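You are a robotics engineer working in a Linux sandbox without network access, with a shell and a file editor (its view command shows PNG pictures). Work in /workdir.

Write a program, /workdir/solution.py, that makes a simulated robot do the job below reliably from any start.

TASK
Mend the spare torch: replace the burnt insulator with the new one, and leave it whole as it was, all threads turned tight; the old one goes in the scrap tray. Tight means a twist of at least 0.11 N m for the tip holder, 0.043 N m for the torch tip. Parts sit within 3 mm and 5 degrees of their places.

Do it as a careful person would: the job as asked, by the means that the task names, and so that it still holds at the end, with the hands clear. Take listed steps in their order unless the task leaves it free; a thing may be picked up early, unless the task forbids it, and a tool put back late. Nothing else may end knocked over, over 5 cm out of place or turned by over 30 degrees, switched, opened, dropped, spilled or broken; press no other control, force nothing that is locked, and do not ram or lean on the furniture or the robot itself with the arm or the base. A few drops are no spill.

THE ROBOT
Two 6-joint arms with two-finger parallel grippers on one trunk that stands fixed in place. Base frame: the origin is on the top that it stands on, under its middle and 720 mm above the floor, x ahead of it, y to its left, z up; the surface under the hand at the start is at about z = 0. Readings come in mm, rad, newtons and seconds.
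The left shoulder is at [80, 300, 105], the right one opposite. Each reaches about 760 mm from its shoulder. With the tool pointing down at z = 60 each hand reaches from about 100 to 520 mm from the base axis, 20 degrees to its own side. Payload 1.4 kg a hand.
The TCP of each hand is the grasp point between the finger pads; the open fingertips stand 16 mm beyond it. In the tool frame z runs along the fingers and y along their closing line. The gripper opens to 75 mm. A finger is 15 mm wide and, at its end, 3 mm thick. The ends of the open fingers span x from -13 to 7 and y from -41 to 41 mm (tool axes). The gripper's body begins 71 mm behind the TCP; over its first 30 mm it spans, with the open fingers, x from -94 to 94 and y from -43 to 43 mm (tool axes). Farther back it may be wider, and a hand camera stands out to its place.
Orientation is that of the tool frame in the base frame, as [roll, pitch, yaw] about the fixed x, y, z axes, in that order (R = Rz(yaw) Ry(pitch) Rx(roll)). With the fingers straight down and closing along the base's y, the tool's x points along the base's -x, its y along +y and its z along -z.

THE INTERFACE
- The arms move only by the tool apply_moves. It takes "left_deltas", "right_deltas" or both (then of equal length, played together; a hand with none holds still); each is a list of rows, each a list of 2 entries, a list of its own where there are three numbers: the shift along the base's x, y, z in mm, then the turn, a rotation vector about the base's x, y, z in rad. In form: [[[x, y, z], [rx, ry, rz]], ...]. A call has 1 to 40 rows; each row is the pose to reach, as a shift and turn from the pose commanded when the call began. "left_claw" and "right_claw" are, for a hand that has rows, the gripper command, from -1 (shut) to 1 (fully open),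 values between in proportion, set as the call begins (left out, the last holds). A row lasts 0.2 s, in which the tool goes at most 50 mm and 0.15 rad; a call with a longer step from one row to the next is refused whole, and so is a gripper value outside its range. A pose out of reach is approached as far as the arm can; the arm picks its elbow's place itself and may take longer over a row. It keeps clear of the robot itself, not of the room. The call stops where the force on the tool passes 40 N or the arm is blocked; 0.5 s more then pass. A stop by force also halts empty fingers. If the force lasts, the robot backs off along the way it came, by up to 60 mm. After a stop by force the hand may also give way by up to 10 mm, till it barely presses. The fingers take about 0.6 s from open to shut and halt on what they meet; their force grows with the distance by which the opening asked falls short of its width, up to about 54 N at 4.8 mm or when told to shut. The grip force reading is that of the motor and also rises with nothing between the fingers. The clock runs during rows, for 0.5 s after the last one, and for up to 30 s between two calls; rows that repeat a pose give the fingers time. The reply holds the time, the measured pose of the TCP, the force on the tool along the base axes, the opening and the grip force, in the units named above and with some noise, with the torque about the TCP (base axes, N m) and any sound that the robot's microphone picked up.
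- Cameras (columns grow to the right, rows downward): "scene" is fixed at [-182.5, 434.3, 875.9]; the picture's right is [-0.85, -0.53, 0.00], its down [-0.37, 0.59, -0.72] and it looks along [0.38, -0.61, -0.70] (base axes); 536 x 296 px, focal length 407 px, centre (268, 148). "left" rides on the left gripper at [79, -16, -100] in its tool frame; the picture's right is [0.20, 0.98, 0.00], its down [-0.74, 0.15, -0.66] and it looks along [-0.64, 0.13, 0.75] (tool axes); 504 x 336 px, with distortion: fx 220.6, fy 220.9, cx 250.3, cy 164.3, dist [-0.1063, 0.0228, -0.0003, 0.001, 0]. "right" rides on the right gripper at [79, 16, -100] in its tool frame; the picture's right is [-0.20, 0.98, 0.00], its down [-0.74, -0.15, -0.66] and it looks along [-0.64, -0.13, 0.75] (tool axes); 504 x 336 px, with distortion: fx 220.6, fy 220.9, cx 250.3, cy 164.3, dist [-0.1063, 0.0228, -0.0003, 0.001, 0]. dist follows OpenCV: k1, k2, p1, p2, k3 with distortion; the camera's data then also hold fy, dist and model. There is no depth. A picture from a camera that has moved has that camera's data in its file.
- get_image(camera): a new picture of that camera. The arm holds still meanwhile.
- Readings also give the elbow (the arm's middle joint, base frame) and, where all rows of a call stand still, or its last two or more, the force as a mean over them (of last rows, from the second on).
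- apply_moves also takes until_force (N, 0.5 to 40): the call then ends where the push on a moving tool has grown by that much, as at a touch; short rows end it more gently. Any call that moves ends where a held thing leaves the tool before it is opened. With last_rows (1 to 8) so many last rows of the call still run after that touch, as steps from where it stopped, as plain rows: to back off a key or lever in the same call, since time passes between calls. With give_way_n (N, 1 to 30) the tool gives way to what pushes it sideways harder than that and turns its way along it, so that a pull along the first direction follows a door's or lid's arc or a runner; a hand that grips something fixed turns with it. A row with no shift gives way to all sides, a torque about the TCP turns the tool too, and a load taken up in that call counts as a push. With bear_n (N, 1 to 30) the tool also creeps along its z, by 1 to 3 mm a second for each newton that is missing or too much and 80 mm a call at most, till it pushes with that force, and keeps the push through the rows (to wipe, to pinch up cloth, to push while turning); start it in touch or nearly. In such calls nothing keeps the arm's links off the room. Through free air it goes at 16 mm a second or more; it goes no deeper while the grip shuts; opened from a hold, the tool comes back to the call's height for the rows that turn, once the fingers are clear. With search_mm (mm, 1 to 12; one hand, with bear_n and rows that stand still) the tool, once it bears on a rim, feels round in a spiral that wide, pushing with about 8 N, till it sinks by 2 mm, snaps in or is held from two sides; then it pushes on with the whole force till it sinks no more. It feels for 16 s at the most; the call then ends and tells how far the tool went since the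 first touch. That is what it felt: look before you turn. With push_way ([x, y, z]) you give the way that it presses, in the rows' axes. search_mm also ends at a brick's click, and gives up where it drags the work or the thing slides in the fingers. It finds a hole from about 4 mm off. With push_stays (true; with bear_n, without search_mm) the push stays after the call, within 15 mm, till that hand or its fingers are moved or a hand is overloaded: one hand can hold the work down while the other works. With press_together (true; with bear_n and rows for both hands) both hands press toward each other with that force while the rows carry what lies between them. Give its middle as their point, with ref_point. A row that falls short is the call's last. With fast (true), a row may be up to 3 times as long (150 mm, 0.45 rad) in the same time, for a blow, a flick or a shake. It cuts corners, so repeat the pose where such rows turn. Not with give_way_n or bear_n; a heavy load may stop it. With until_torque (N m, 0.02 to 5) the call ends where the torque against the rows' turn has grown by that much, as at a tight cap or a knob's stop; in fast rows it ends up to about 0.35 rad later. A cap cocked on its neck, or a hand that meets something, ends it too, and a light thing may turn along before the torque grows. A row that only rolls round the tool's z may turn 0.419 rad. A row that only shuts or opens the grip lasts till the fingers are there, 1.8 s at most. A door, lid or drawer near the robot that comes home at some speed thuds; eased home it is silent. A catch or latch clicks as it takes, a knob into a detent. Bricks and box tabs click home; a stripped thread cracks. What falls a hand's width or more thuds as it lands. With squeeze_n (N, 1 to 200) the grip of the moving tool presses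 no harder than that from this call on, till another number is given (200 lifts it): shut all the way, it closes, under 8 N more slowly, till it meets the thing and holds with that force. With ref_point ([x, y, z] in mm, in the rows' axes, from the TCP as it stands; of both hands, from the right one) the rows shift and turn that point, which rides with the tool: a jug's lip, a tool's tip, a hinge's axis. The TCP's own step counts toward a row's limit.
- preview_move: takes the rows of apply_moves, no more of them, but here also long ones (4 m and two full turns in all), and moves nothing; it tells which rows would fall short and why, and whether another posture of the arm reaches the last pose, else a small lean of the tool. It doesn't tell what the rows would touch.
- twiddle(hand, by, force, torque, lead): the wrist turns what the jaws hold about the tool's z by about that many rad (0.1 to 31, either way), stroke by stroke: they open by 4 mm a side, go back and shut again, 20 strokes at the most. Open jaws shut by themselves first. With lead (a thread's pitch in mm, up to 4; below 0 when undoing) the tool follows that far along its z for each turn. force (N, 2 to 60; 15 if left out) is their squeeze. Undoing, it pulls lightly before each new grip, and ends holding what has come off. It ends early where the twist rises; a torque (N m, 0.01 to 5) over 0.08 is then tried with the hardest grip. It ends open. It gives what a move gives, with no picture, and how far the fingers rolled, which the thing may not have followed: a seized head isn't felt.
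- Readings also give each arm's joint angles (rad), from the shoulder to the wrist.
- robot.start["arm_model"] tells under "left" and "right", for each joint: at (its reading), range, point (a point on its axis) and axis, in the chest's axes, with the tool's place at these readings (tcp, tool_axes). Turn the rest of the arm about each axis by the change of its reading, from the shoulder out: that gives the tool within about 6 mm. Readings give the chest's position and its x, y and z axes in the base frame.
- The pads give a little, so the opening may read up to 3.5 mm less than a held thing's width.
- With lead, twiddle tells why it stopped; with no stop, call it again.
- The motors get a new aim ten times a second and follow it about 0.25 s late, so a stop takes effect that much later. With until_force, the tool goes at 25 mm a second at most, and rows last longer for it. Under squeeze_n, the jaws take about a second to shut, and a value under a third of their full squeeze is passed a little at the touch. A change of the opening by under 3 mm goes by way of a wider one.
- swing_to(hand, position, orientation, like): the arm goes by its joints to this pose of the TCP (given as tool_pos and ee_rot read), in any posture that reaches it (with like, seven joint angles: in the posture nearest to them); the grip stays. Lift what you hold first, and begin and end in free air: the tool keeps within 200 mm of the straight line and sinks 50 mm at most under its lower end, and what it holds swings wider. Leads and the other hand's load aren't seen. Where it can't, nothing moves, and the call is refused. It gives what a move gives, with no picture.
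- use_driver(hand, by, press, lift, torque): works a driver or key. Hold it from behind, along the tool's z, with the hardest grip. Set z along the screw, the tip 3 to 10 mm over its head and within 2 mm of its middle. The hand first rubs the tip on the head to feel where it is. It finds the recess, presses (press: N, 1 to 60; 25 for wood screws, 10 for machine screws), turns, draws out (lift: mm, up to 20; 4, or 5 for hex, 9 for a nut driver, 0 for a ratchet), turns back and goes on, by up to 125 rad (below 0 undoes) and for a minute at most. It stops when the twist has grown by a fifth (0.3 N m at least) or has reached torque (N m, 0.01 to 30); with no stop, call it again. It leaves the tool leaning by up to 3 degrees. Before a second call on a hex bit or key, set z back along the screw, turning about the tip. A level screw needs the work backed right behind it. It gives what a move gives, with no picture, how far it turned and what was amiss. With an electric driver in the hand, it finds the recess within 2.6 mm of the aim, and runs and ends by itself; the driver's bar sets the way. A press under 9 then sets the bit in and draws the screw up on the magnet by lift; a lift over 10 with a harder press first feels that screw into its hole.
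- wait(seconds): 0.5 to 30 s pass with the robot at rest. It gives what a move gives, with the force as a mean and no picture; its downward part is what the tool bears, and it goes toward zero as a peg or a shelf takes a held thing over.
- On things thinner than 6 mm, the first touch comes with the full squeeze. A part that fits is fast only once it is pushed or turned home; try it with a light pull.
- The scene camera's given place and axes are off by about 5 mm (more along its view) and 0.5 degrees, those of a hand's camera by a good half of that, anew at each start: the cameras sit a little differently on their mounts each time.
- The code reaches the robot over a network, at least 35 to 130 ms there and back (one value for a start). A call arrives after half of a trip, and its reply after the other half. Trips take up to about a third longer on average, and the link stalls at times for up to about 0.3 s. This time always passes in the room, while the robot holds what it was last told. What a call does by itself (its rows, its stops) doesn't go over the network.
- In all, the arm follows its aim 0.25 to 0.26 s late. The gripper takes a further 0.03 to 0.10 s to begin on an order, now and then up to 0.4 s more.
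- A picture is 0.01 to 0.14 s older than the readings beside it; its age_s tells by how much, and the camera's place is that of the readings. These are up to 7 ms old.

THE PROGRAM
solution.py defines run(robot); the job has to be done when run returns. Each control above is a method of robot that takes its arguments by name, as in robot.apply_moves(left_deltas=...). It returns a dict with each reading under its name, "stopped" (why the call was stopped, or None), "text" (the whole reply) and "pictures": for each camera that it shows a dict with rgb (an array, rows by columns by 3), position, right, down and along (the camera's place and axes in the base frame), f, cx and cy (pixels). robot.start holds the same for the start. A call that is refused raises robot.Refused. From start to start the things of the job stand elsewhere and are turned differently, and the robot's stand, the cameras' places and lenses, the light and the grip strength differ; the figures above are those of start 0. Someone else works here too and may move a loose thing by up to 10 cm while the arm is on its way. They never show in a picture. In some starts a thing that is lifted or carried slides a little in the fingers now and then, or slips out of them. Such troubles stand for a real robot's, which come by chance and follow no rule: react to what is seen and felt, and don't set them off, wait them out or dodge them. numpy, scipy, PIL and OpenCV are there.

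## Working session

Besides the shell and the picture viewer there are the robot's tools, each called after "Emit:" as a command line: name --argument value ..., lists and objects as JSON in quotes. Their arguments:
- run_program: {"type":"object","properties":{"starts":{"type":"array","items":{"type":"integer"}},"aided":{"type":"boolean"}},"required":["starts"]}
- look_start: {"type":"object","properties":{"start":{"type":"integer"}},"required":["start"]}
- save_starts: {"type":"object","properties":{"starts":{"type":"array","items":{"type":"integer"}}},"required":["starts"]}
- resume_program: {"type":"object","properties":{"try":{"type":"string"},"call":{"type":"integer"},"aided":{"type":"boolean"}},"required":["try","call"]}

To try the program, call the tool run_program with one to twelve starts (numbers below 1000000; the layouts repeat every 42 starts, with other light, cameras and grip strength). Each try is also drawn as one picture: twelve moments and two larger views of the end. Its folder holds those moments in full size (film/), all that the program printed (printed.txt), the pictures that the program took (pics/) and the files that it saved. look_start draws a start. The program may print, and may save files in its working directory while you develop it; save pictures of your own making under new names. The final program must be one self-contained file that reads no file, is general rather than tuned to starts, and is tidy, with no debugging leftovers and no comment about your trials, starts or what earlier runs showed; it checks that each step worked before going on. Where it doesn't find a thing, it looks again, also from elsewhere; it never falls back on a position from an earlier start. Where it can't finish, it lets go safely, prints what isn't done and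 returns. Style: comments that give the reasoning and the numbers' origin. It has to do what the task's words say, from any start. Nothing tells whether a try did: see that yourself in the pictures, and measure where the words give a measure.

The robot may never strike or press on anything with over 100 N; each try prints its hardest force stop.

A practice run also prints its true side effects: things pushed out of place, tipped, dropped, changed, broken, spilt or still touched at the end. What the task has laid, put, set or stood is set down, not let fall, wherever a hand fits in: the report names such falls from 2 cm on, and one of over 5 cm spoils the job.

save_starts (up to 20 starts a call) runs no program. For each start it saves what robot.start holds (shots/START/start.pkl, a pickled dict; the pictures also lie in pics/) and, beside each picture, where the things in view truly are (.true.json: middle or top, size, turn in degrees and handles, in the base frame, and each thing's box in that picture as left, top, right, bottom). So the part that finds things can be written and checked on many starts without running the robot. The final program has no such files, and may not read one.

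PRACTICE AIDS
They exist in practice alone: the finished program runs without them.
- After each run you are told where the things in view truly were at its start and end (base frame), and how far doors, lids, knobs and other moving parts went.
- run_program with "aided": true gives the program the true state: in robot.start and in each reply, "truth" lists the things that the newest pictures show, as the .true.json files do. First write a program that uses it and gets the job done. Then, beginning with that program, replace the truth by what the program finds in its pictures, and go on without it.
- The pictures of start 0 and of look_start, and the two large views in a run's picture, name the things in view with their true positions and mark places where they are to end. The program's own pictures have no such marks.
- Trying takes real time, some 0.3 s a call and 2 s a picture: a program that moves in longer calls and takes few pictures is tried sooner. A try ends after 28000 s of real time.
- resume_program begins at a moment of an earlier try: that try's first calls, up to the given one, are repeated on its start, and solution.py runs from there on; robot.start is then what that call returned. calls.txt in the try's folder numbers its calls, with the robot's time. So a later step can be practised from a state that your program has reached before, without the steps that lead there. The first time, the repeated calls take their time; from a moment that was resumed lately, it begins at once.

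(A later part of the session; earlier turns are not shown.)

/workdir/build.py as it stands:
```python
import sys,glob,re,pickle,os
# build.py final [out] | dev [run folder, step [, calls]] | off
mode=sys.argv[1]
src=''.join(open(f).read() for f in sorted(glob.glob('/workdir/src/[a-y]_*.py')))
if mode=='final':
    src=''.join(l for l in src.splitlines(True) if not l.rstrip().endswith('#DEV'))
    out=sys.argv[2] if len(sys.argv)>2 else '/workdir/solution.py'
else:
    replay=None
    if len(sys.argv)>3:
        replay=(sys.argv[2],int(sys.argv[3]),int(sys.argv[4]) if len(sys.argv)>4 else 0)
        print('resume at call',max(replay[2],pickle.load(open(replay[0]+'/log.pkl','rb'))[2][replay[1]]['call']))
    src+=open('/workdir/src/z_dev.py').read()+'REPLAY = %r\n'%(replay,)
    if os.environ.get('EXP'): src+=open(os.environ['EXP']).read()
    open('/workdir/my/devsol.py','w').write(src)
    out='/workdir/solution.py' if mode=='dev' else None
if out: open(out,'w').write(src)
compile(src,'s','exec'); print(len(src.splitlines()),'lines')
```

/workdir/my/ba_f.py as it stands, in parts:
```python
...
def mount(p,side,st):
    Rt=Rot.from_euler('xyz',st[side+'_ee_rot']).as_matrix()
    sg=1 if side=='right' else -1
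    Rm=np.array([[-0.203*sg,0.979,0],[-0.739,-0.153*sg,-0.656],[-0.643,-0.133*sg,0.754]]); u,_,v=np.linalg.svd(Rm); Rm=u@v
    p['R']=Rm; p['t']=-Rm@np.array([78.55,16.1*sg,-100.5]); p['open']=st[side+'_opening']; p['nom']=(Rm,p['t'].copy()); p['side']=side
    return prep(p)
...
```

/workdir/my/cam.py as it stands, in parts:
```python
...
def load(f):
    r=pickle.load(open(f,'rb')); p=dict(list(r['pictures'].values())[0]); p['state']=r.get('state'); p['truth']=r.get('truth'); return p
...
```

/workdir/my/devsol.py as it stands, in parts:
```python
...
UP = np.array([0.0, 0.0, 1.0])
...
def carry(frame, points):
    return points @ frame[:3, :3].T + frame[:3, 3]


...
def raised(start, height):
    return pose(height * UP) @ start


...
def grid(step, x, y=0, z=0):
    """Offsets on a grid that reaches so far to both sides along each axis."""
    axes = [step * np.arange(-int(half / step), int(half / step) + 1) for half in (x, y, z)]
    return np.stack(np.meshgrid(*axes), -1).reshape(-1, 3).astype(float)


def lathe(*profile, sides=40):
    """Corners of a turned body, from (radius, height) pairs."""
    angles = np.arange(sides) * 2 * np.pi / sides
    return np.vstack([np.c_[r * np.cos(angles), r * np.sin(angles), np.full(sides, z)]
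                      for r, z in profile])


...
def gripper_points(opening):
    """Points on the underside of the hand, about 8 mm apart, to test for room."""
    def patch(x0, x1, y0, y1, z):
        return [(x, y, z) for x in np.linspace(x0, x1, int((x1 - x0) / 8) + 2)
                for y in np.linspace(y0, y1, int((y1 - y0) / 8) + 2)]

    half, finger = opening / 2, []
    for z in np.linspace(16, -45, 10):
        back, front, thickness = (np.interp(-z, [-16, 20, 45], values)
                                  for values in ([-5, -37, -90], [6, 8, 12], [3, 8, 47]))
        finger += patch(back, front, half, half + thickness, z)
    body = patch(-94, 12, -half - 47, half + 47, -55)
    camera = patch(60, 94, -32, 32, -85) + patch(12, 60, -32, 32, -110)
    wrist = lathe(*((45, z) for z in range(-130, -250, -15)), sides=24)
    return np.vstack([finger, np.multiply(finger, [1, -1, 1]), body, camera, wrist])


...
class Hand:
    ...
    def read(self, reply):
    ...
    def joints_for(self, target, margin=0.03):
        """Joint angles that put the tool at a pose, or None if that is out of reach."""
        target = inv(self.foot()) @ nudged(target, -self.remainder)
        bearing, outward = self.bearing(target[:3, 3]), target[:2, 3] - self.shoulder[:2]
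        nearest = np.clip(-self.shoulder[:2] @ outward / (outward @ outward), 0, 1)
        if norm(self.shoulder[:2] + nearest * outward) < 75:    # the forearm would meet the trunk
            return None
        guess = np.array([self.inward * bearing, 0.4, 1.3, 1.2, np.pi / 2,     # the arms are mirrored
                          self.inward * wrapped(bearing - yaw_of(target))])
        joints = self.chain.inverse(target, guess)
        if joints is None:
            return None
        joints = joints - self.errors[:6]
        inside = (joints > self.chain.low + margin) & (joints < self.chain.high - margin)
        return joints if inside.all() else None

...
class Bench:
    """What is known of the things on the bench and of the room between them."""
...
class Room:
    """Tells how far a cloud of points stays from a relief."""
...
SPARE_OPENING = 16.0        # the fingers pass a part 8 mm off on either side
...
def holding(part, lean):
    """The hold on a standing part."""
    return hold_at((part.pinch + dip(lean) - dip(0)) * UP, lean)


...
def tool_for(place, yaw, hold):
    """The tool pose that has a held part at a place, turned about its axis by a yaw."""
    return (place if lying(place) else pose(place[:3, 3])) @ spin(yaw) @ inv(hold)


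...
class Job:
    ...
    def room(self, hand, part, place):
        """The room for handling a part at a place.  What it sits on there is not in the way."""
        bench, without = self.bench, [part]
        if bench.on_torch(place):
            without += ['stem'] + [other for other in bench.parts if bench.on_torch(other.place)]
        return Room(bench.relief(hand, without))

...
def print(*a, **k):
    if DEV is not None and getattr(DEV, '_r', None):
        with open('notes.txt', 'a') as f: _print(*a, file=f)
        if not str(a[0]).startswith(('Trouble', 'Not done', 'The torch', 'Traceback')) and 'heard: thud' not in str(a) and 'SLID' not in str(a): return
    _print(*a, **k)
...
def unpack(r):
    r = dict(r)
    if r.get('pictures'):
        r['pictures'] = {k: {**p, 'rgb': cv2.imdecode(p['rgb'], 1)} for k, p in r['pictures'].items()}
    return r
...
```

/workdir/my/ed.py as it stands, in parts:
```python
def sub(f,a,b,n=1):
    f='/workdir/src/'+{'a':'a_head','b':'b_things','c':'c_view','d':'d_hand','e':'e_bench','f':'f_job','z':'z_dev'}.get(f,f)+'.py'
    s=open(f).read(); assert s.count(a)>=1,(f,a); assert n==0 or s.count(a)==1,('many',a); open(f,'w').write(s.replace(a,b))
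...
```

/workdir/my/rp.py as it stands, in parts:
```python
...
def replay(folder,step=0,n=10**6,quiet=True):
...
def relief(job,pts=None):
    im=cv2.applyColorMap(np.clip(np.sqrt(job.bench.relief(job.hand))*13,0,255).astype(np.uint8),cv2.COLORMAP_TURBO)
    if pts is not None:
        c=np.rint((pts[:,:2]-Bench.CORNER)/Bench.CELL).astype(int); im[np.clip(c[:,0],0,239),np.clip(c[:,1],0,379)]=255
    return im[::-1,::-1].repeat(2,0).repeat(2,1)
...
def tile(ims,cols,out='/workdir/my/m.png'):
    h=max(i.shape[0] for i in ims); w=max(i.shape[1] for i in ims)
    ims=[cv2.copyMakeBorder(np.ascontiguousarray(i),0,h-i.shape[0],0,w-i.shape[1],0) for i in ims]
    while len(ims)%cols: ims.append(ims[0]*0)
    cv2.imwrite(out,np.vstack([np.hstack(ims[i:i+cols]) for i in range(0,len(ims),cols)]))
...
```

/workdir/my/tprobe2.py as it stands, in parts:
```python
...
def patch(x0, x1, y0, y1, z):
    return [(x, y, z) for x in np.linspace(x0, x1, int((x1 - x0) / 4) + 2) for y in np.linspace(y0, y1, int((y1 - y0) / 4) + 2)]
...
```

```bash
cd /workdir && cat my/plansim.py my/ps.sh my/ed.py; cat my/t124.py; grep -n "gripper_points\|HEEL" src/*.py
```

```text
"""kinematic dry run with stubbed vision: plansim.py [-m] starts..."""
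import sys,io,contextlib,json,glob,pickle,time; sys.path.insert(0,'/workdir/my')
import devsol
from devsol import *
class D: log=[]; states={}; step=None
devsol.DEV=D
devsol.checkpoint=lambda *a: note('STEP',*a[1:])
def truth(s):
    T={}
    for f in glob.glob(f'/workdir/shots/{s}/pics/*.true.json'):
        d=json.load(open(f))
        for t in (d if isinstance(d,list) else d.get('things',d)): T[t['name']]=t
    return T
W={}
def P(t,z=0): return pose([*t['centre'][:2],z])@spin(np.radians(t['yaw']))
def dense(b):
    b=b[::max(1,len(b)//16)]; t=np.linspace(0,1,25)[:,None,None,None]; return (b[:,None]*t+b[None]*(1-t)).reshape(-1,3)
class FV(View):
    def __init__(s,hand,job):
        s.tool,s.mount,s.opening,s.focus=hand.pose,hand.mount,hand.opening,220.; s.anchored=True
        s.valid=np.zeros((400,600),bool); s.valid[20:380,25:575]=True
        B=[W['leaf'],carry(W['tray'],TRAY[0][0]),W['block'],*[lathe(t) for t in TRUNK],*[carry(W['torch'],c) for c,_ in TORCH_BASE],carry(W['torch'],STEM)]
        B+=[carry(W[p.name],p.corners) for p in job.bench.parts if W.get(p.name) is not None]
        B+=[lathe((45,0),(45,200))+h.shoulder for h in job.hands if h is not hand]+[box(35,100,0,3)+h.shoulder for h in job.hands]
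        cam=inv(s.camera); B=[b for b in B if (carry(cam,b)[:,2]>5).any()]
        B=[dense(b) if (carry(cam,b)[:,2]<=5).any() else b for b in B]; B=[b[carry(cam,b)[:,2]>5] for b in B]; B=[b for b in B if len(b)]
        s.bench=s.open_sight(B+job.hidden(s)); s.B=B
        yy,xx=np.mgrid[:400:4,:600:4]; g=s.on_level(np.c_[xx.ravel(),yy.ravel()].astype(float),0)
        s.bench&=((g[:,0]>-130)&(g[:,0]<650)&(abs(g[:,1])<620)).reshape(100,150).repeat(4,0).repeat(4,1)
    def sees(s,p,but):
        if carry(inv(s.camera),p)[2]<20: return False
        uv=s.project(p)
        if not(35<uv[0]<565 and 30<uv[1]<370): return False
        B=[b for b in s.B if norm(b.mean(0)[:2]-p[:2])>but and norm(b.mean(0)-s.camera[:3,3])<norm(p-s.camera[:3,3])+30]
        return bool(s.sample(s.open_sight(B+s.fingers()),uv))
def observe(job,carve=True):
    h,b=job.hand,job.bench; v=FV(h,job)
    if v.sees(W['torch'][:3,3],70):
        if b.torch is None:
            b.torch=W['torch']
            for p in job.nozzle,job.holder,job.diffuser,job.burnt: p.place=b.seat(p.seat)
        h.sighted(h.pose,norm(v.camera[:3,3]-b.torch[:3,3]))
    if carve: b.carve(v)
    return v
def spot_tray(job,v):
    if v.sees(W['tray'][:3,3],10):
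        job.bench.tray=W['tray']; job.bench.forget(carry(W['tray'],TRAY[0][0])); return True
    return False
def near_place(job,v,part,reach):
    w=W[part.name]
    return Fit(w,1.,100) if w is not None and lying(w)==lying(part.place) and norm(w[:2,3]-part.place[:2,3])<reach+2 else Fit(part.place,0.,100)
def spot(job,v,part,postures=None):
    w=W[part.name]
    return [Fit(w,1.,100)] if w is not None and v.sees(middle_of(part,w),5 if part is not job.nozzle else 30) else []
def follow(h,path,free=True,**o):
    for j in path:
        pts=carry(h.pose_at(j),gripper_points(h.opening)); l=carry(inv(W['leafpose']),pts)
        d=np.maximum(np.maximum(abs(l[:,0])-210,(-96-l[:,1]+l[:,2]*.506)*.89),np.maximum(l[:,2]-265,l[:,1]-96)).min(); W['hit']=min(W.get('hit',99),round(d))
        if d<0: note('HIT')
    h.joints=h.command=path[-1]; W['calls']+=1
    return 'torque' if 'until_torque' in o else None
def send(h,c,**o): W['calls']+=1; h.reply={**h.reply,'text':'snap'}
Hand.follow,Hand.send=follow,send
Hand.open_to=lambda h,o: setattr(h,'opening',o)
Hand.grips=lambda h,p: p.name=='torch tip' or (W[p.name] is None if h.part or W[p.name] is None else norm(middle_of(p,W[p.name])-h.pose[:3,3])<45)
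Job.observe,Job.spot_tray,Job.near_place,Job.spot=observe,spot_tray,near_place,spot
Job.check_hold=Job.spot_trunk=lambda *a: None
Job.calibrate_camera=lambda j: True
Job.height_on_torch=lambda j,v,p: p.seat
Job.fit_on_torch=lambda *a: NO_FIT
_lift,_let,_pinch,_lower=Job.lift,Job.let_go,Job.pinch,Job.lower
def lift(j,p,hold):
    W[p.name]=None; W['used'].append(f"{p.name.split()[0]}:{j.hand.side[0]}{lean_of(hold):.1f}"); _lift(j,p,hold)
def let(j,p): W[p.name]=p.place; _let(j,p)
def pinch(j,p,y): j.hand.opening=p.width; return _pinch(j,p,y)
def lower(j,place,yaw): _lower(j,place,yaw); j.hand.follow([j.hand.joints_near(tool_for(raised(place,-SAG),yaw,j.hand.hold))]); return place[2,3]
def bear(j,t): j.hand.follow([j.hand.joints_near(raised(t,-SAG))]); return 0.
Job.lift,Job.let_go,Job.pinch,Job.bear_down=lift,let,pinch,bear
Hand.touches=lambda h: False
_rr=Job.reach_round
def rr(j,p,yaw,hold):
    rng=W['rng']
    if W['move']==p.name and not j.bench.on_torch(p.place):
        W['move']=None; b=j.bench
        solid=np.zeros(Bench.CELLS,bool)
        for c in [W['leaf'],carry(W['tray'],TRAY[0][0]),W['block'],lathe(TRUNK[0]),carry(W['torch'],PLATE)]+[box(35,100,0,3)+h.shoulder for h in j.hands]+[carry(W[q.name],q.corners) for q in b.parts if q is not p and W.get(q.name) is not None]: solid|=b.footprint(c)
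        d=cv2.distanceTransform((~solid).astype(np.uint8),cv2.DIST_L2,5)*Bench.CELL
        for _ in range(500):
            a=rng.uniform(0,6.28); pt=W[p.name][:3,3]+rng.uniform(50,100)*np.array([np.cos(a),np.sin(a),0])
            if MARGIN<d.flat[b.distance(pt).argmin()]-p.radius<MARGIN+25: W[p.name]=pose(pt); W['used'].append(f'MOVE{pt[:2].round()}'); break
    return _rr(j,p,yaw,hold)
Job.reach_round=rr
MARGIN=12
_bring=Job.bring
def bring(j,place,yaw=None):
    p=j.hand.part; rng=W['rng']
    if W['drop']==p.name:
        W['drop']=None; a=j.foot().copy()
        for _ in range(200):
            pt=(a+(place[:3,3]-a)*rng.uniform(.2,.9)+rng.normal(0,35,3))*[1,1,0]; pt[2]=j.bench.floor(pt)
            w=laid(p,pt,rng.uniform(0,6.28)) if p.height>20 or rng.random()<.7 else pose(pt)
            c=carry(w,p.corners); rel=j.bench.relief(j.hand); cells=np.rint((c[:,:2]-Bench.CORNER)/Bench.CELL).astype(int)
            if (rel[j.bench.footprint(c)]<=pt[2]+3).all(): break
        W[p.name]=w; W['used'].append(f'DROP{(middle_of(p,w)-W["torch"][:3,3]).round()}{"L" if lying(w) else "S"}')
        j.hand.follow([j.hand.joints_near(raised(pose((place[:3,3]-a)*[.4,.4,0])@j.hand.pose,max(135-j.hand.pose[2,3],0)))])
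        raise Trouble('(dropped)')
    return _bring(j,place,yaw)
Job.bring=bring
def sim(s,quiet=True,new=None,tray=None,drop=None,move=None,seed=0):
    T=truth(s); W.clear(); W.update(calls=0,used=[],drop=drop,move=move,rng=np.random.default_rng(s+1000*seed))
    t=T['torch nozzle']; W['torch']=pose([*t['centre'][:2],0]); W['tray']=P(T['scrap tray'])
    W['new insulator']=P(T['new insulator']) if 'new insulator' in T else pose(W['torch'][:3,3]+[-20,110,0])
    if new is not None: W['new insulator']=pose([*new,0])
    if tray is not None: W['tray']=pose([*tray,0])
    W['leafpose']=P(T['leaflet']); assert W['leafpose'][0,1]>0; W['leaf']=carry(W['leafpose'],np.vstack([box(210,96,0,0),box(210,2,265,265)+[0,38,0]]))
    W['block']=box(20,20,0,15)+W['torch'][:3,3]+[0,-140,0]
    for n,z in (('nozzle',50),('tip holder',92),('gas diffuser',74),('burnt insulator',62)): W[n]=raised(W['torch'],z)
    class R: start=pickle.load(open(f'/workdir/shots/{s}/start.pkl','rb')); Refused=KeyError
    out=io.StringIO(); t0=time.time()
    with contextlib.redirect_stdout(out):
        try: devsol._run(R)
        except Exception: print('Trouble CRASH',traceback.format_exc())
    L=out.getvalue().splitlines()
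    if not quiet: print('\n'.join(l for l in L if '  go ' not in l))
    clear=[float(l.split('clear')[1].split()[0]) for l in L if 'travel' in l and 'clear' in l]
    print(s,L[-1][:60],'|',' '.join(W['used']),'| calls',W['calls'],'leaf',W.get('hit',0),'minclear',min(clear,default=0),f'{time.time()-t0:.0f}s',flush=True)
    for l in L:
        if 'Trouble' in l and '(dropped)' not in l and 'not where it was.' not in l: print('    ',l)
if __name__=='__main__':
    A=[a for a in sys.argv[1:] if a[0]!='-']
    N=['nozzle','tip holder','gas diffuser','burnt insulator','new insulator']
    seed=int(os.environ.get('SEED',0)); M=[N[i] for i in (0,1,2,4)]
    for s in filter(lambda s:s!=13,map(int,A)): sim(s,'-v' not in sys.argv,drop=N[(s+seed)%5] if '-d' in sys.argv else None,move=M[(s+seed)%4] if '-m' in sys.argv else None,seed=seed)
#!/bin/bash
# ps.sh seed flags
export SEED=$1; shift
timeout 575 python my/plansim.py $@ $(seq 0 2 41) > my/o1.txt 2>&1 & timeout 575 python my/plansim.py $@ $(seq 1 2 41) > my/o2.txt 2>&1; wait
cat my/o1.txt my/o2.txt | uniq -c | sed 's/^ *1 //; s/The torch is mended./ok/; s/nozzle:r0.1 tip:r-\?0.0 gas:r-\?0.0//' | cut -c1-200
def sub(f,a,b,n=1):
    f='/workdir/src/'+{'a':'a_head','b':'b_things','c':'c_view','d':'d_hand','e':'e_bench','f':'f_job','z':'z_dev'}.get(f,f)+'.py'
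    s=open(f).read(); assert s.count(a)>=1,(f,a); assert n==0 or s.count(a)==1,('many',a); open(f,'w').write(s.replace(a,b))
def between(f,a,b,new):
    f='/workdir/src/'+{'a':'a_head','b':'b_things','c':'c_view','d':'d_hand','e':'e_bench','f':'f_job','z':'z_dev'}.get(f,f)+'.py'
    s=open(f).read(); assert s.count(a)==1,a; i=s.index(a); j=s.index(b,i+1) if b else len(s); open(f,'w').write(s[:i]+new+s[j:])
import sys; sys.path.insert(0,'my')
from rp import *
job=replay('runs/'+sys.argv[2]+'',5,int(sys.argv[1]))
p=job.new; print(p.place[:3,3], job.bench.torch[:3,3])
for h in job.hands:
  print(h.side,'foot',h.foot()[:3,3],'rel trunk', (inv(h.foot())@p.place)[:3,3])
  room=job.room(h,p,p.place); pts=gripper_points(p.width+SPARE_OPENING)
  for lean in np.arange(-0.4,1.05,0.1):
    hold=holding(p,lean); s='';b=h.bearing(p.place[:3,3])
    for yaw in b+YAW_STEP*np.arange(-17,18):
        low=tool_for(p.place,yaw,hold)
        c=min(room.clearance(carry(raised(low,z),pts)) for z in (0,15,30))
        j=all(h.joints_for(raised(low,z),0.05) is not None for z in (0,30))
        s+=('%x'%c if j else ('.' if not c else '-'))
    print('%4.1f'%lean,s)
cv2.imwrite('my/m.png',relief(job,carry(p.place,p.corners)))
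src/b_things.py:84:HEEL = np.array([94.0, 0.0, -85.0])             # the corner of the camera that meets the bench first
src/b_things.py:102:def gripper_points(opening):
src/f_job.py:86:        if carry(inv(upright), HEEL)[2] > 14:
src/f_job.py:478:        points, rise, found = gripper_points(part.width + SPARE_OPENING), self.rise(part, place), []
src/f_job.py:598:        here, points = hand.pose, gripper_points(hand.opening)
src/f_job.py:675:        spare = carry(low, gripper_points(0))[:, 2].min() - carry(part.place, part.corners)[:, 2].min()
```

```bash
cd /workdir && cat my/rp.py; cat my/pr.sh my/tr.sh; ls runs | tail -30
```

```text
"""offline replay: from rp import *; job=replay('runs/014_start5',22)"""
import sys,io,contextlib; sys.path.insert(0,'/workdir/my')
import devsol
from devsol import *
VIEWS={}
def replay(folder,step=0,n=10**6,quiet=True):
    jobs=[]; init=Job.__init__; look=Hand.look
    def i2(s,r): init(s,r); jobs.append(s)
    def l2(s):
        v=look(s); VIEWS[len(devsol.DEV.log)]=v
        for k in sorted(VIEWS)[:-40]: del VIEWS[k]
        return v
    Job.__init__=i2; Hand.look=l2; VIEWS.clear()
    with contextlib.redirect_stdout(io.StringIO()) if quiet else contextlib.nullcontext(): devsol.run(None,(folder,step,n))
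    Job.__init__=init; Hand.look=look
    return jobs[0]
def relief(job,pts=None):
    im=cv2.applyColorMap(np.clip(np.sqrt(job.bench.relief(job.hand))*13,0,255).astype(np.uint8),cv2.COLORMAP_TURBO)
    if pts is not None:
        c=np.rint((pts[:,:2]-Bench.CORNER)/Bench.CELL).astype(int); im[np.clip(c[:,0],0,239),np.clip(c[:,1],0,379)]=255
    return im[::-1,::-1].repeat(2,0).repeat(2,1)
def shot(v,box=None,sc=4,label='',which=None,gain=1.0):
    im=np.clip(v.image*gain,0,255).astype(np.uint8)[...,::-1]
    D=v.drawn if which is None else [v.drawn[i] for i in which]
    if box is None: box=(190,60,400,260)
    x0,y0,x1,y1=box; im=cv2.resize(im[y0:y1,x0:x1],None,fx=sc,fy=sc,interpolation=cv2.INTER_CUBIC)
    for uv,met in D:
        for p,m in zip(uv,met):
            q=((p-[x0,y0]+.5)*sc).astype(int); cv2.circle(im,(int(q[0]),int(q[1])),1 if sc>3 else 0,(0,255,0) if m else (0,0,255),-1)
    im=im[::-1,::-1].copy(); cv2.putText(im,str(label),(4,16),0,.55,(0,255,255)); return im
def tile(ims,cols,out='/workdir/my/m.png'):
    h=max(i.shape[0] for i in ims); w=max(i.shape[1] for i in ims)
    ims=[cv2.copyMakeBorder(np.ascontiguousarray(i),0,h-i.shape[0],0,w-i.shape[1],0) for i in ims]
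    while len(ims)%cols: ims.append(ims[0]*0)
    cv2.imwrite(out,np.vstack([np.hstack(ims[i:i+cols]) for i in range(0,len(ims),cols)]))
def states(run):
    """yields (job, view, state, truth in the job's frame)"""
    start,log,_=pickle.load(open(f'/workdir/runs/{run}/log.pkl','rb'))
    class R: pass
    R.start=unpack(start); job=Job(R)
    class D: log=[]
    devsol.DEV=D
    t0=[t for t in start.get('truth',[]) if t['name']=='torch nozzle']
    for s in pickle.load(open(f'/workdir/runs/{run}/views.pkl','rb')):
        r=unpack(log[s['call']-1][2]); job.hand=h=job.hands[s['side']=='left']; b=job.bench
        v=View(r['pictures'][s['side']],s['tool'],s['mount'],s['opening']); v.anchored=s['anchored']
        b.torch,b.tray=s['torch'],s['tray']; h.part=None; h.hold=s['hold']; h.first_hold=s['first_hold']; h.opening=s['opening']
        for p in b.parts:
            p.place=s['places'][p.name]
            if p.name==s['held']: h.part=p
        T={t['name'].replace('torch nozzle','nozzle'):(np.array(t['centre'])-[*t0[0]['centre'][:2],0],t.get('tilt',0)) for t in r.get('truth',[]) if 'centre' in t} if t0 else {}
        yield job,v,s,T
if __name__=='__main__':
    replay(sys.argv[1],int(sys.argv[2]),int(sys.argv[3]) if len(sys.argv)>3 else 10**6,quiet=False)
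#!/bin/bash
f=runs/$1/notes.txt; [ -f $f ] || f=runs/$1/printed.txt
grep -vE "^ +truth|  seen|  go |plate\?" $f | sed 's/np.float64//g' | cut -c1-${2:-200}
#!/bin/bash
# tr.sh run from-pattern thing [lines]
sed -n "/$2/,\$p" runs/$1/notes.txt | grep -v "plate?" | sed 's/np.float64//g' | awk -v n="$3" '/truth/{ if (match($0,n" [^;]*")) {s=substr($0,RSTART,RLENGTH); if (s!=l) print "      T", s; l=s}; next} {print}' | cut -c1-170 | head -${4:-80}
029_start51
030_start51
031_start106
031_start124
031_start46
031_start57
031_start60
031_start91
032_start5
033_start106
033_start124
033_start46
033_start60
033_start91
033_start92
034_start166
034_start66
034_start69
034_start76
034_start77
034_start83
035_start102
035_start135
035_start59
035_start71
035_start73
035_start74
035_start79
035_start88
036_start74
```

```bash
cd /workdir && cp -r src src_bak3 && cat > /tmp/e1.py <<'EOF'
import sys; sys.path.insert(0,'/workdir/my')
from ed import *
sub('b','''def gripper_points(opening):
    """Points on the underside of the hand, about 8 mm apart, to test for room."""''','''def gripper_points(opening, mount):
    """Points on the underside of a hand whose camera has this pose, 8 mm or so apart."""''')
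sub('b','''    camera = patch(60, 94, -32, 32, -85) + patch(12, 60, -32, 32, -110)
    wrist = lathe(*((45, z) for z in range(-130, -250, -15)), sides=24)
    return np.vstack([finger, np.multiply(finger, [1, -1, 1]), body, camera, wrist])''',
'''    camera = carry(mount, grid(12, 12, 12, 12) - 10 * UP)
    stalk = np.linspace([0, 0, -100], mount[:3, 3], 10)
    wrist = lathe(*((65, z) for z in range(0, -100, -15))) + WRIST
    return np.vstack([finger, np.multiply(finger, [1, -1, 1]), body, camera, stalk, wrist])''')
sub('b','''HEEL = np.array([94.0, 0.0, -85.0]) ''','''WRIST = np.array([-44.0, 0.0, -135.0])          # where the forearm joins the hand
HEEL = np.array([94.0, 0.0, -85.0]) ''')
sub('f','''        points, rise, found = gripper_points(part.width + SPARE_OPENING), self.rise(part, place), []
        bearing = hand.bearing(place[:3, 3])
''','''        points, found = gripper_points(part.width + SPARE_OPENING, hand.mount), []
        bearing, rise = hand.bearing(place[:3, 3]), self.rise(part, place)
''')
sub('f','gripper_points(hand.opening)','gripper_points(hand.opening, hand.mount)')
sub('f','''        spare = carry(low, gripper_points(0))[:, 2].min() - carry(part.place, part.corners)[:, 2].min()
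''','''        spare = (carry(low, gripper_points(0, hand.mount))[:, 2].min()
                 - carry(part.place, part.corners)[:, 2].min())
''')
sub('d','''        bearing, outward = self.bearing(target[:3, 3]), target[:2, 3] - self.shoulder[:2]
''','''        bearing, outward = self.bearing(target[:3, 3]), (carry(target, WRIST) - self.shoulder)[:2]
''')
EOF
python /tmp/e1.py && sed -i 's/gripper_points(h.opening)/gripper_points(h.opening,h.mount)/' my/plansim.py && sed -i 's/gripper_points(p.width+SPARE_OPENING)/gripper_points(p.width+SPARE_OPENING,h.mount)/' my/t124.py && python - <<'EOF'
s=open('/workdir/my/plansim.py').read()
s=s.replace("    if new is not None: W","    new=new or {32:(77,-15),31:(222,218),24:(109,-70),16:(231,15)}.get(s%42)\n    if new is not None: W")
open('/workdir/my/plansim.py','w').write(s)
EOF
python build.py off && grep -n "STEP\|plan " runs/035_start74/notes.txt | head -20
```

```text
1943 lines
1:[   0] STEP 0 finding the things cpu 0.52
43:[  24] STEP 1 taking the nozzle off cpu 7.98
44:[  24] plan nozzle ('right', np.float64(13.8), 'lean', np.float64(0.1), 'swing', np.float64(0.0))
71:[  42] STEP 2 taking the tip holder off cpu 9.84
144:[ 109] STEP 3 taking the gas diffuser off cpu 12.85
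145:[ 109] plan gas diffuser ('right', np.float64(15.0), 'lean', np.float64(0.0), 'swing', np.float64(0.0))
170:[ 126] STEP 4 scrapping the burnt insulator cpu 14.12
171:[ 126] plan burnt insulator ('right', np.float64(9.0), 'lean', np.float64(0.0), 'swing', np.float64(0.0))
195:[ 142] STEP 5 fitting the new insulator cpu 16.89
196:[ 142] plan new insulator None
197:[ 142] plan new insulator None
247:[ 160] plan new insulator None
248:[ 160] plan new insulator None
297:[ 177] plan new insulator None
298:[ 177] plan new insulator None
347:[ 194] plan new insulator None
348:[ 194] plan new insulator None
397:[ 211] plan new insulator None
398:[ 211] plan new insulator None
447:[ 228] plan new insulator None
```

```bash
cd /workdir && python my/t124.py 142 035_start74; python my/plansim.py 32 31 24 16 40 9
```

```text
[73.36 -4.55  0.  ] [213.17 -38.14   0.  ]
right foot [11.65  0.67 -7.11] rel trunk [61.34 -9.    6.47]
-0.4 00030000000000000..................
-0.3 06300000000000000..................
-0.2 -9000000000000000..................
-0.1 -600000000000000...................
-0.0 .300000000000000...................
 0.1 ..0000000000000....................
 0.2 ..00000000.........................
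 0.3 ...................................
 0.4 ......................0000000000...
 0.5 ..................00000000000000...
 0.6 ................000000000000000....
 0.7 ...............000000000003000.....
 0.8 ..............0000000000360000..--.
 0.9 .............0000000000030000......
 1.0 ............00000000000030000...-..
left foot [0. 0. 0.] rel trunk [73.36 -4.55  0.  ]
-0.4 .....................00000003000000
-0.3 ..................00000000000030330
-0.2 ..................00000000000003330
-0.1 ..................0000000000000630.
-0.0 ..................0000000000000300.
 0.1 ..................0000000000000000.
 0.2 ...................00000000000000..
 0.3 ...................................
 0.4 ...00000000000000..................
 0.5 ...000000000000000.................
 0.6 ....000000000000000................
 0.7 ....-630000000000000...............
 0.8 .....9300000000000000..............
 0.9 ......300000000000000..............
 1.0 ......-000000000000000.............
32 The torch is mended. | nozzle:r0.1 tip:r0.0 gas:r0.0 burnt:r0.0 new:r-0.2 new:r0.0 gas:r0.0 tip:r0.0 nozzle:r0.1 | calls 138 leaf 22 minclear 9.0 20s
31 The torch is mended. | nozzle:r0.1 tip:r-0.0 gas:r0.0 burnt:r0.3 new:r0.4 gas:r0.0 tip:r0.0 nozzle:r0.1 | calls 126 leaf 29 minclear 9.0 9s
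24 The torch is mended. | nozzle:r0.1 tip:r0.0 gas:r0.0 burnt:r0.4 new:r0.1 gas:r0.0 tip:r0.0 nozzle:r0.1 | calls 126 leaf 89 minclear 9.0 10s
16 The torch is mended. | nozzle:r0.1 tip:r-0.0 gas:r0.0 burnt:r0.0 new:r0.0 gas:r0.2 tip:r0.0 nozzle:r0.1 | calls 126 leaf 42 minclear 9.0 10s
40 The torch is mended. | nozzle:r0.1 tip:r-0.0 gas:r-0.0 burnt:r0.3 new:l0.6 gas:r0.0 tip:r0.0 nozzle:r0.1 | calls 154 leaf 33 minclear 9.0 25s
9 The torch is mended. | nozzle:r0.1 tip:r-0.0 gas:r0.0 burnt:r0.3 new:r0.0 gas:r0.0 tip:r0.0 nozzle:r0.1 | calls 133 leaf 59 minclear 9.0 13s
```

```bash
cd /workdir && cat > /tmp/t.py <<'EOF'
import sys; sys.path.insert(0,'my')
from rp import *
job=replay('runs/035_start74',5,142)
p=job.new; print(p.place[:3,3], job.bench.trunk[:3,3])
h=job.hands[0]
rel=job.bench.relief(h,[p]); room=Room(rel); pts=gripper_points(p.width+SPARE_OPENING,h.mount)
for lean in (-0.5,-0.3):
  for yaw in (-0.6,-0.3,0,0.3):
    low=tool_for(p.place,yaw,holding(p,lean))
    for z in (0,15,30):
        q=carry(raised(low,z),pts); c=np.rint((q[:,:2]-Bench.CORNER)/3).astype(int)
        bad=q[:,2]<room.grown[0][c[:,0],c[:,1]]
        if bad.any(): print(lean,yaw,z,bad.sum(),pts[bad].mean(0).round(),q[bad].mean(0).round(),rel[c[bad,0],c[bad,1]].max())
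cv2.imwrite('my/m.png',relief(job,carry(tool_for(p.place,0,holding(p,-.4)),pts)))
EOF
python /tmp/t.py; grep -n "trunk?" runs/035_start74/notes.txt | head -5; cat exp/*.py | grep -n "preview" | head
```

```text
[73.36 -4.55  0.  ] [-4.74  5.51  0.  ]
-0.5 -0.6 0 18 [-88.  54. -55.] [193. -21.  27.] 91.0
-0.5 -0.3 0 7 [-92.  21. -54.] [186. -17.  23.] 26.0
-0.5 0 0 9 [-94. -35. -55.] [187. -39.  24.] 26.0
-0.5 0.3 0 36 [-83.   4. -48.] [168.  29.  23.] 62.0
-0.5 0.3 15 3 [-91. -63. -55.] [198. -32.  40.] 62.0
-0.5 0.3 30 1 [-94. -66. -55.] [201. -34.  54.] 62.0
-0.3 -0.3 0 3 [ 93.   6. -98.] [ 21.  18. 142.] 400.0
-0.3 -0.3 15 3 [ 93.   6. -98.] [ 21.  18. 157.] 400.0
-0.3 -0.3 30 3 [ 93.   6. -98.] [ 21.  18. 172.] 400.0
-0.3 0 0 10 [  91.   13. -103.] [ 19.   9. 146.] 400.0
-0.3 0 15 10 [  91.   13. -103.] [ 19.   9. 161.] 400.0
-0.3 0 30 10 [  91.   13. -103.] [ 19.   9. 176.] 400.0
-0.3 0.3 0 12 [ 74.  14. -99.] [ 32.  -3. 137.] 400.0
-0.3 0.3 15 12 [ 74.  14. -99.] [ 32.  -3. 152.] 400.0
-0.3 0.3 30 11 [  90.   21. -103.] [ 17.   0. 175.] 400.0
38:[  24] trunk? [30.79  7.26  0.  ] 0.08 61
39:[  24] trunk? [-3.85  4.5   0.  ] 1.00 80
40:[  24] trunk? [-4.74  5.51  0.  ] 1.00 136
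213:[ 160] trunk? [-30. -30.   0.] 0.00 0
214:[ 160] trunk? [27.7  -5.93  0.  ] 0.03 40
92:        return hand.robot.preview_move(right_deltas=rows)
170:        return hand.robot.preview_move(right_deltas=rows)
239:                    rep = robot.preview_move(**h.rows([far, j]))
265:            rep = robot.preview_move(**h.rows([far, j]))
```

View /workdir/my/m.png

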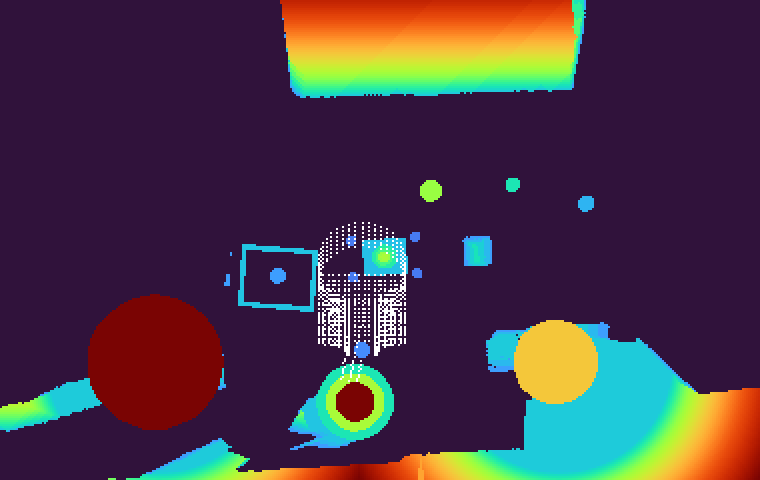

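```bash
cd /workdir && my/pr.sh 035_start79 | sed -n '/STEP 7/,$p' | head -70
```

```text
[ 227] STEP 7 screwing the tip holder tight cpu 25.97
[ 227] plan tip holder ('right', (15.0), 'lean', (0.0), 'swing', (0.0))
[ 227] TAKE tip holder
[ 228] travel [   8.38 -398.22   80.38] clear 9 at 210.38 210.38 31
[ 231]   match tip holder  [   6.95 -400.16   29.38] 0.62 95
[ 233]   lowered [-1.11  1.35 -3.63] [-0.3, 0.6, 3.3] [-0.04, -0.01, 0.03]
[ 233]   floor 6.38 -> 2.75
[ 235]   match tip holder  [   8.33 -401.09   25.75] 0.61 133
[ 235]   off by [ 0.86  0.54 -0.71  0.13 -0.04  0.1 ]
[ 237]   shut 16.60 37.20
[ 239]   held tip holder [-1.29  0.94  0.16] 0.74 90 | slid [-2.    2.11  0.77] 0.73 89 opening 16.60
[ 239] stroke 240.00 0.07
[ 239] PUT ON tip holder
[ 239] travel [  1.48  -0.03 134.38] clear 9 at 187.39 187.39 34
[ 240] ['heard: thud']
[ 240]   STOPPED ['heard: thud', 'stopped in row 22 (right hand): the held thing left the tool; the commanded pose is now the measured one']
Trouble in screwing the tip holder tight: the right hand was stopped (stopped in row 22 (right hand): the held thing left the tool; the commanded pose is now the measured one).
[ 242] FIND tip holder
[ 243]   match tip holder  [ 167.42 -279.67   23.  ] 0.43 53
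[ 243]   match tip holder lying [ 156.76 -281.59    9.2 ] 0.46 59
[ 243]   match tip holder  [ 148.18 -378.98   23.  ] 0.55 56
[ 243]   match tip holder lying [ 144.55 -378.8     9.2 ] 0.62 64
[ 243]   match tip holder  [   6.93 -142.42   23.  ] 0.27 89
[ 243]   match tip holder lying [   7.7  -144.71    9.2 ] 0.34 101
[ 244] travel [ 144.55 -378.8    91.  ] clear 9 at 221.00 221.00 24
[ 247] travel [ 144.55 -378.8    91.  ] clear 9 at 202.78 202.78 2
[ 249] travel [ -33.12 -304.14  160.  ] clear 9 at 204.80 204.80 16
[ 264] trunk? [-30. -30.   0.] 0.00 0
[ 264] trunk? [18.65  8.27  0.  ] 0.83 47
[ 264] trunk? [18.97  8.83  0.  ] 0.97 115
[ 264] trunk? [18.68  8.9   0.  ] 1.00 127
[ 264]   match tip holder  [  -8.98 -128.25   23.  ] 0.24 67
[ 264]   match tip holder lying [  -3.43 -151.51    9.2 ] 0.35 78
[ 264]   match tip holder  [ 175.45 -305.38   23.  ] 0.35 57
[ 264]   match tip holder lying [ 215.09 -320.53    9.2 ] 0.32 47
[ 264]   match tip holder  [ 89.54 175.59  23.  ] 0.29 31
[ 264]   match tip holder lying [108.82 185.31   9.2 ] 0.16 31
[ 264]   match tip holder  [ -16.33 -127.6    23.  ] 0.44 50
[ 264]   match tip holder lying [ -18.27 -139.24    9.2 ] 0.29 62
[ 264]   match tip holder  [-289.8  217.1   23. ] 0.09 93
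[ 264]   match tip holder lying [-294.78  235.32    9.2 ] 0.12 77
[ 264]   match tip holder  [ 12.65 216.11  27.  ] 0.27 55
[ 264]   match tip holder lying [ 20.62 246.17  13.2 ] 0.67 46
[ 264]   match tip holder  [-117.17  225.84   23.  ] 0.29 58
[ 264]   match tip holder lying [-118.07  267.43    9.2 ] 0.38 24
[ 264]   match tip holder  [ -11.58 -129.53   23.  ] 0.25 64
[ 264]   match tip holder lying [  -1.71 -125.8     9.2 ] 0.46 72
[ 264]   match tip holder  [-155.27  208.25   23.  ] 0.19 57
[ 264]   match tip holder lying [-153.54  245.69    9.2 ] 0.33 30
[ 264]   match tip holder  [ -17.44 -146.09   23.  ] 0.35 62
[ 264]   match tip holder lying [ -11.44 -156.58    9.2 ] 0.35 72
[ 264]   match tip holder  [ 143.77 -380.04   23.  ] 0.44 72
[ 264]   match tip holder lying [ 146.6  -381.27    9.2 ] 0.49 68
[ 264]   match tip holder  [-173.5  -147.04   23.  ] 0.19 98
[ 264]   match tip holder lying [-153.76 -126.58    9.2 ] 0.35 122
[ 264]   match tip holder  [ 160.16 -293.7    23.  ] 0.29 48
[ 264]   match tip holder lying [ 207.1  -304.26    9.2 ] 0.39 41
[ 264]   match tip holder  [ 116.11 -370.24   23.  ] 0.13 52
[ 264]   match tip holder lying [ 131.12 -372.53    9.2 ] 0.38 37
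[ 264]   match tip holder  [ -16.36 -146.21   23.  ] 0.17 76
[ 264]   match tip holder lying [   9.07 -136.21    9.2 ] 0.35 82
[ 264]   match tip holder  [ 140.27 -378.93   23.  ] 0.45 49
[ 264]   match tip holder lying [ 143.08 -382.45    9.2 ] 0.70 47
[ 264]   match tip holder  [ 156.58 -285.23   23.  ] 0.32 50
[ 264]   match tip holder lying [ 167.59 -293.33    9.2 ] 0.30 54
[ 264] travel [-110.21 -107.47  160.  ] clear 15 at 189.26 160.00 4
[ 269] mount [  81.98  -13.8  -103.79] 0.83 111
[ 281] trunk? [17.25  6.1   0.  ] 0.55 22
[ 282] travel [ 20.62 246.17  91.  ] clear 9 at 189.88 116.00 14
[ 284]   match tip holder  [ 88.9  192.92  27.  ] 0.09 70
```

```bash
cd /workdir && cat > /tmp/t.py <<'EOF'
import sys; sys.path.insert(0,'my')
import pickle
from rp import *
start,log,_=pickle.load(open('runs/035_start79/log.pkl','rb'))
ims=[]
for i in range(238,250):
    n,k,r=log[i]
    print(i+1,n,r.get('right_tool_pos'),r.get('right_ee_rot'),r.get('stopped'))
    if n=='get_image': ims.append(np.ascontiguousarray(unpack(r)['pictures']['right']['rgb'][...,::-1]))
tile(ims,2)
EOF
python /tmp/t.py; sed -n '/FIND tip holder/,$p' runs/035_start79/notes.txt | sed -n 8,22p | cut -c1-250
```

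```text
239 get_image None None None
240 apply_moves [295.3, -372.0, 186.9] [-3.11, 0.067, -2.81] stopped in row 22 (right hand): the held thing left the tool; the commanded pose is now the measured one
241 apply_moves [294.7, -372.2, 186.9] [-3.112, 0.067, -2.836] None
242 apply_moves [294.6, -372.3, 187.0] [-3.112, 0.067, -2.836] None
243 get_image None None None
244 apply_moves [294.6, -372.3, 186.9] [-3.112, 0.067, -2.836] None
245 apply_moves [375.8, -435.1, 85.1] [3.122, 0.017, 1.783] None
246 apply_moves [375.9, -435.1, 84.9] [3.122, 0.017, 1.783] None
247 get_image None None None
248 apply_moves [374.3, -434.8, 86.9] [3.126, 0.017, 1.786] None
249 get_image None None None
250 apply_moves [194.4, -366.2, 159.8] [-3.14, 0.021, 2.698] None
[ 243]   match tip holder  [   6.93 -142.42   23.  ] 0.27 89
[ 243]   match tip holder lying [   7.7  -144.71    9.2 ] 0.34 101
[ 244] travel [ 144.55 -378.8    91.  ] clear 9 at 221.00 221.00 24
         truth new insulator [215.0, -55.0, 68.0]; torch tip [367.0, -428.0, 9.0] tilt 90; torch nozzle [132.0, 12.0, 44.0]; scrap tray [270.0, 185.0, 14.0]
[ 247]   seen no plate 0.00 0
[ 247] travel [ 144.55 -378.8    91.  ] clear 9 at 202.78 202.78 2
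         truth new insulator [215.0, -55.0, 68.0]; torch tip [367.0, -428.0, 9.0] tilt 90; torch nozzle [132.0, 12.0, 44.0]; scrap tray [270.0, 185.0, 14.0]
[ 249]   seen no plate 0.00 0
[ 249] travel [ -33.12 -304.14  160.  ] clear 9 at 204.80 204.80 16
         truth new insulator [215.0, -55.0, 68.0]; tip holder [386.0, -431.0, 9.0] tilt 90; torch tip [367.0, -428.0, 9.0] tilt 90; torch nozzle [132.0, 12.0, 44.0]; scrap tray [270.0, 185.0, 14.0]
[ 254]   seen no plate 0.00 0
         truth new insulator [215.0, -55.0, 68.0]; gas diffuser [215.0, -55.0, 83.0]; tip holder [386.0, -431.0, 9.0] tilt 90; torch tip [367.0, -428.0, 9.0] tilt 90; torch nozzle [132.0, 12.0, 44.0]; scrap tray [270.0, 185.0, 14.0]
[ 256]   seen [ 1.53  1.01  0.16  0.2  -0.05 -0.36] 0.99 160 at [ -20.32 -236.67  189.77]
         truth new insulator [215.0, -55.0, 68.0]; tip holder [386.0, -431.0, 9.0] tilt 90; torch tip [367.0, -428.0, 9.0] tilt 90; torch nozzle [132.0, 12.0, 44.0]; scrap tray [270.0, 185.0, 14.0]
[ 258]   seen no plate 1.00 61
```

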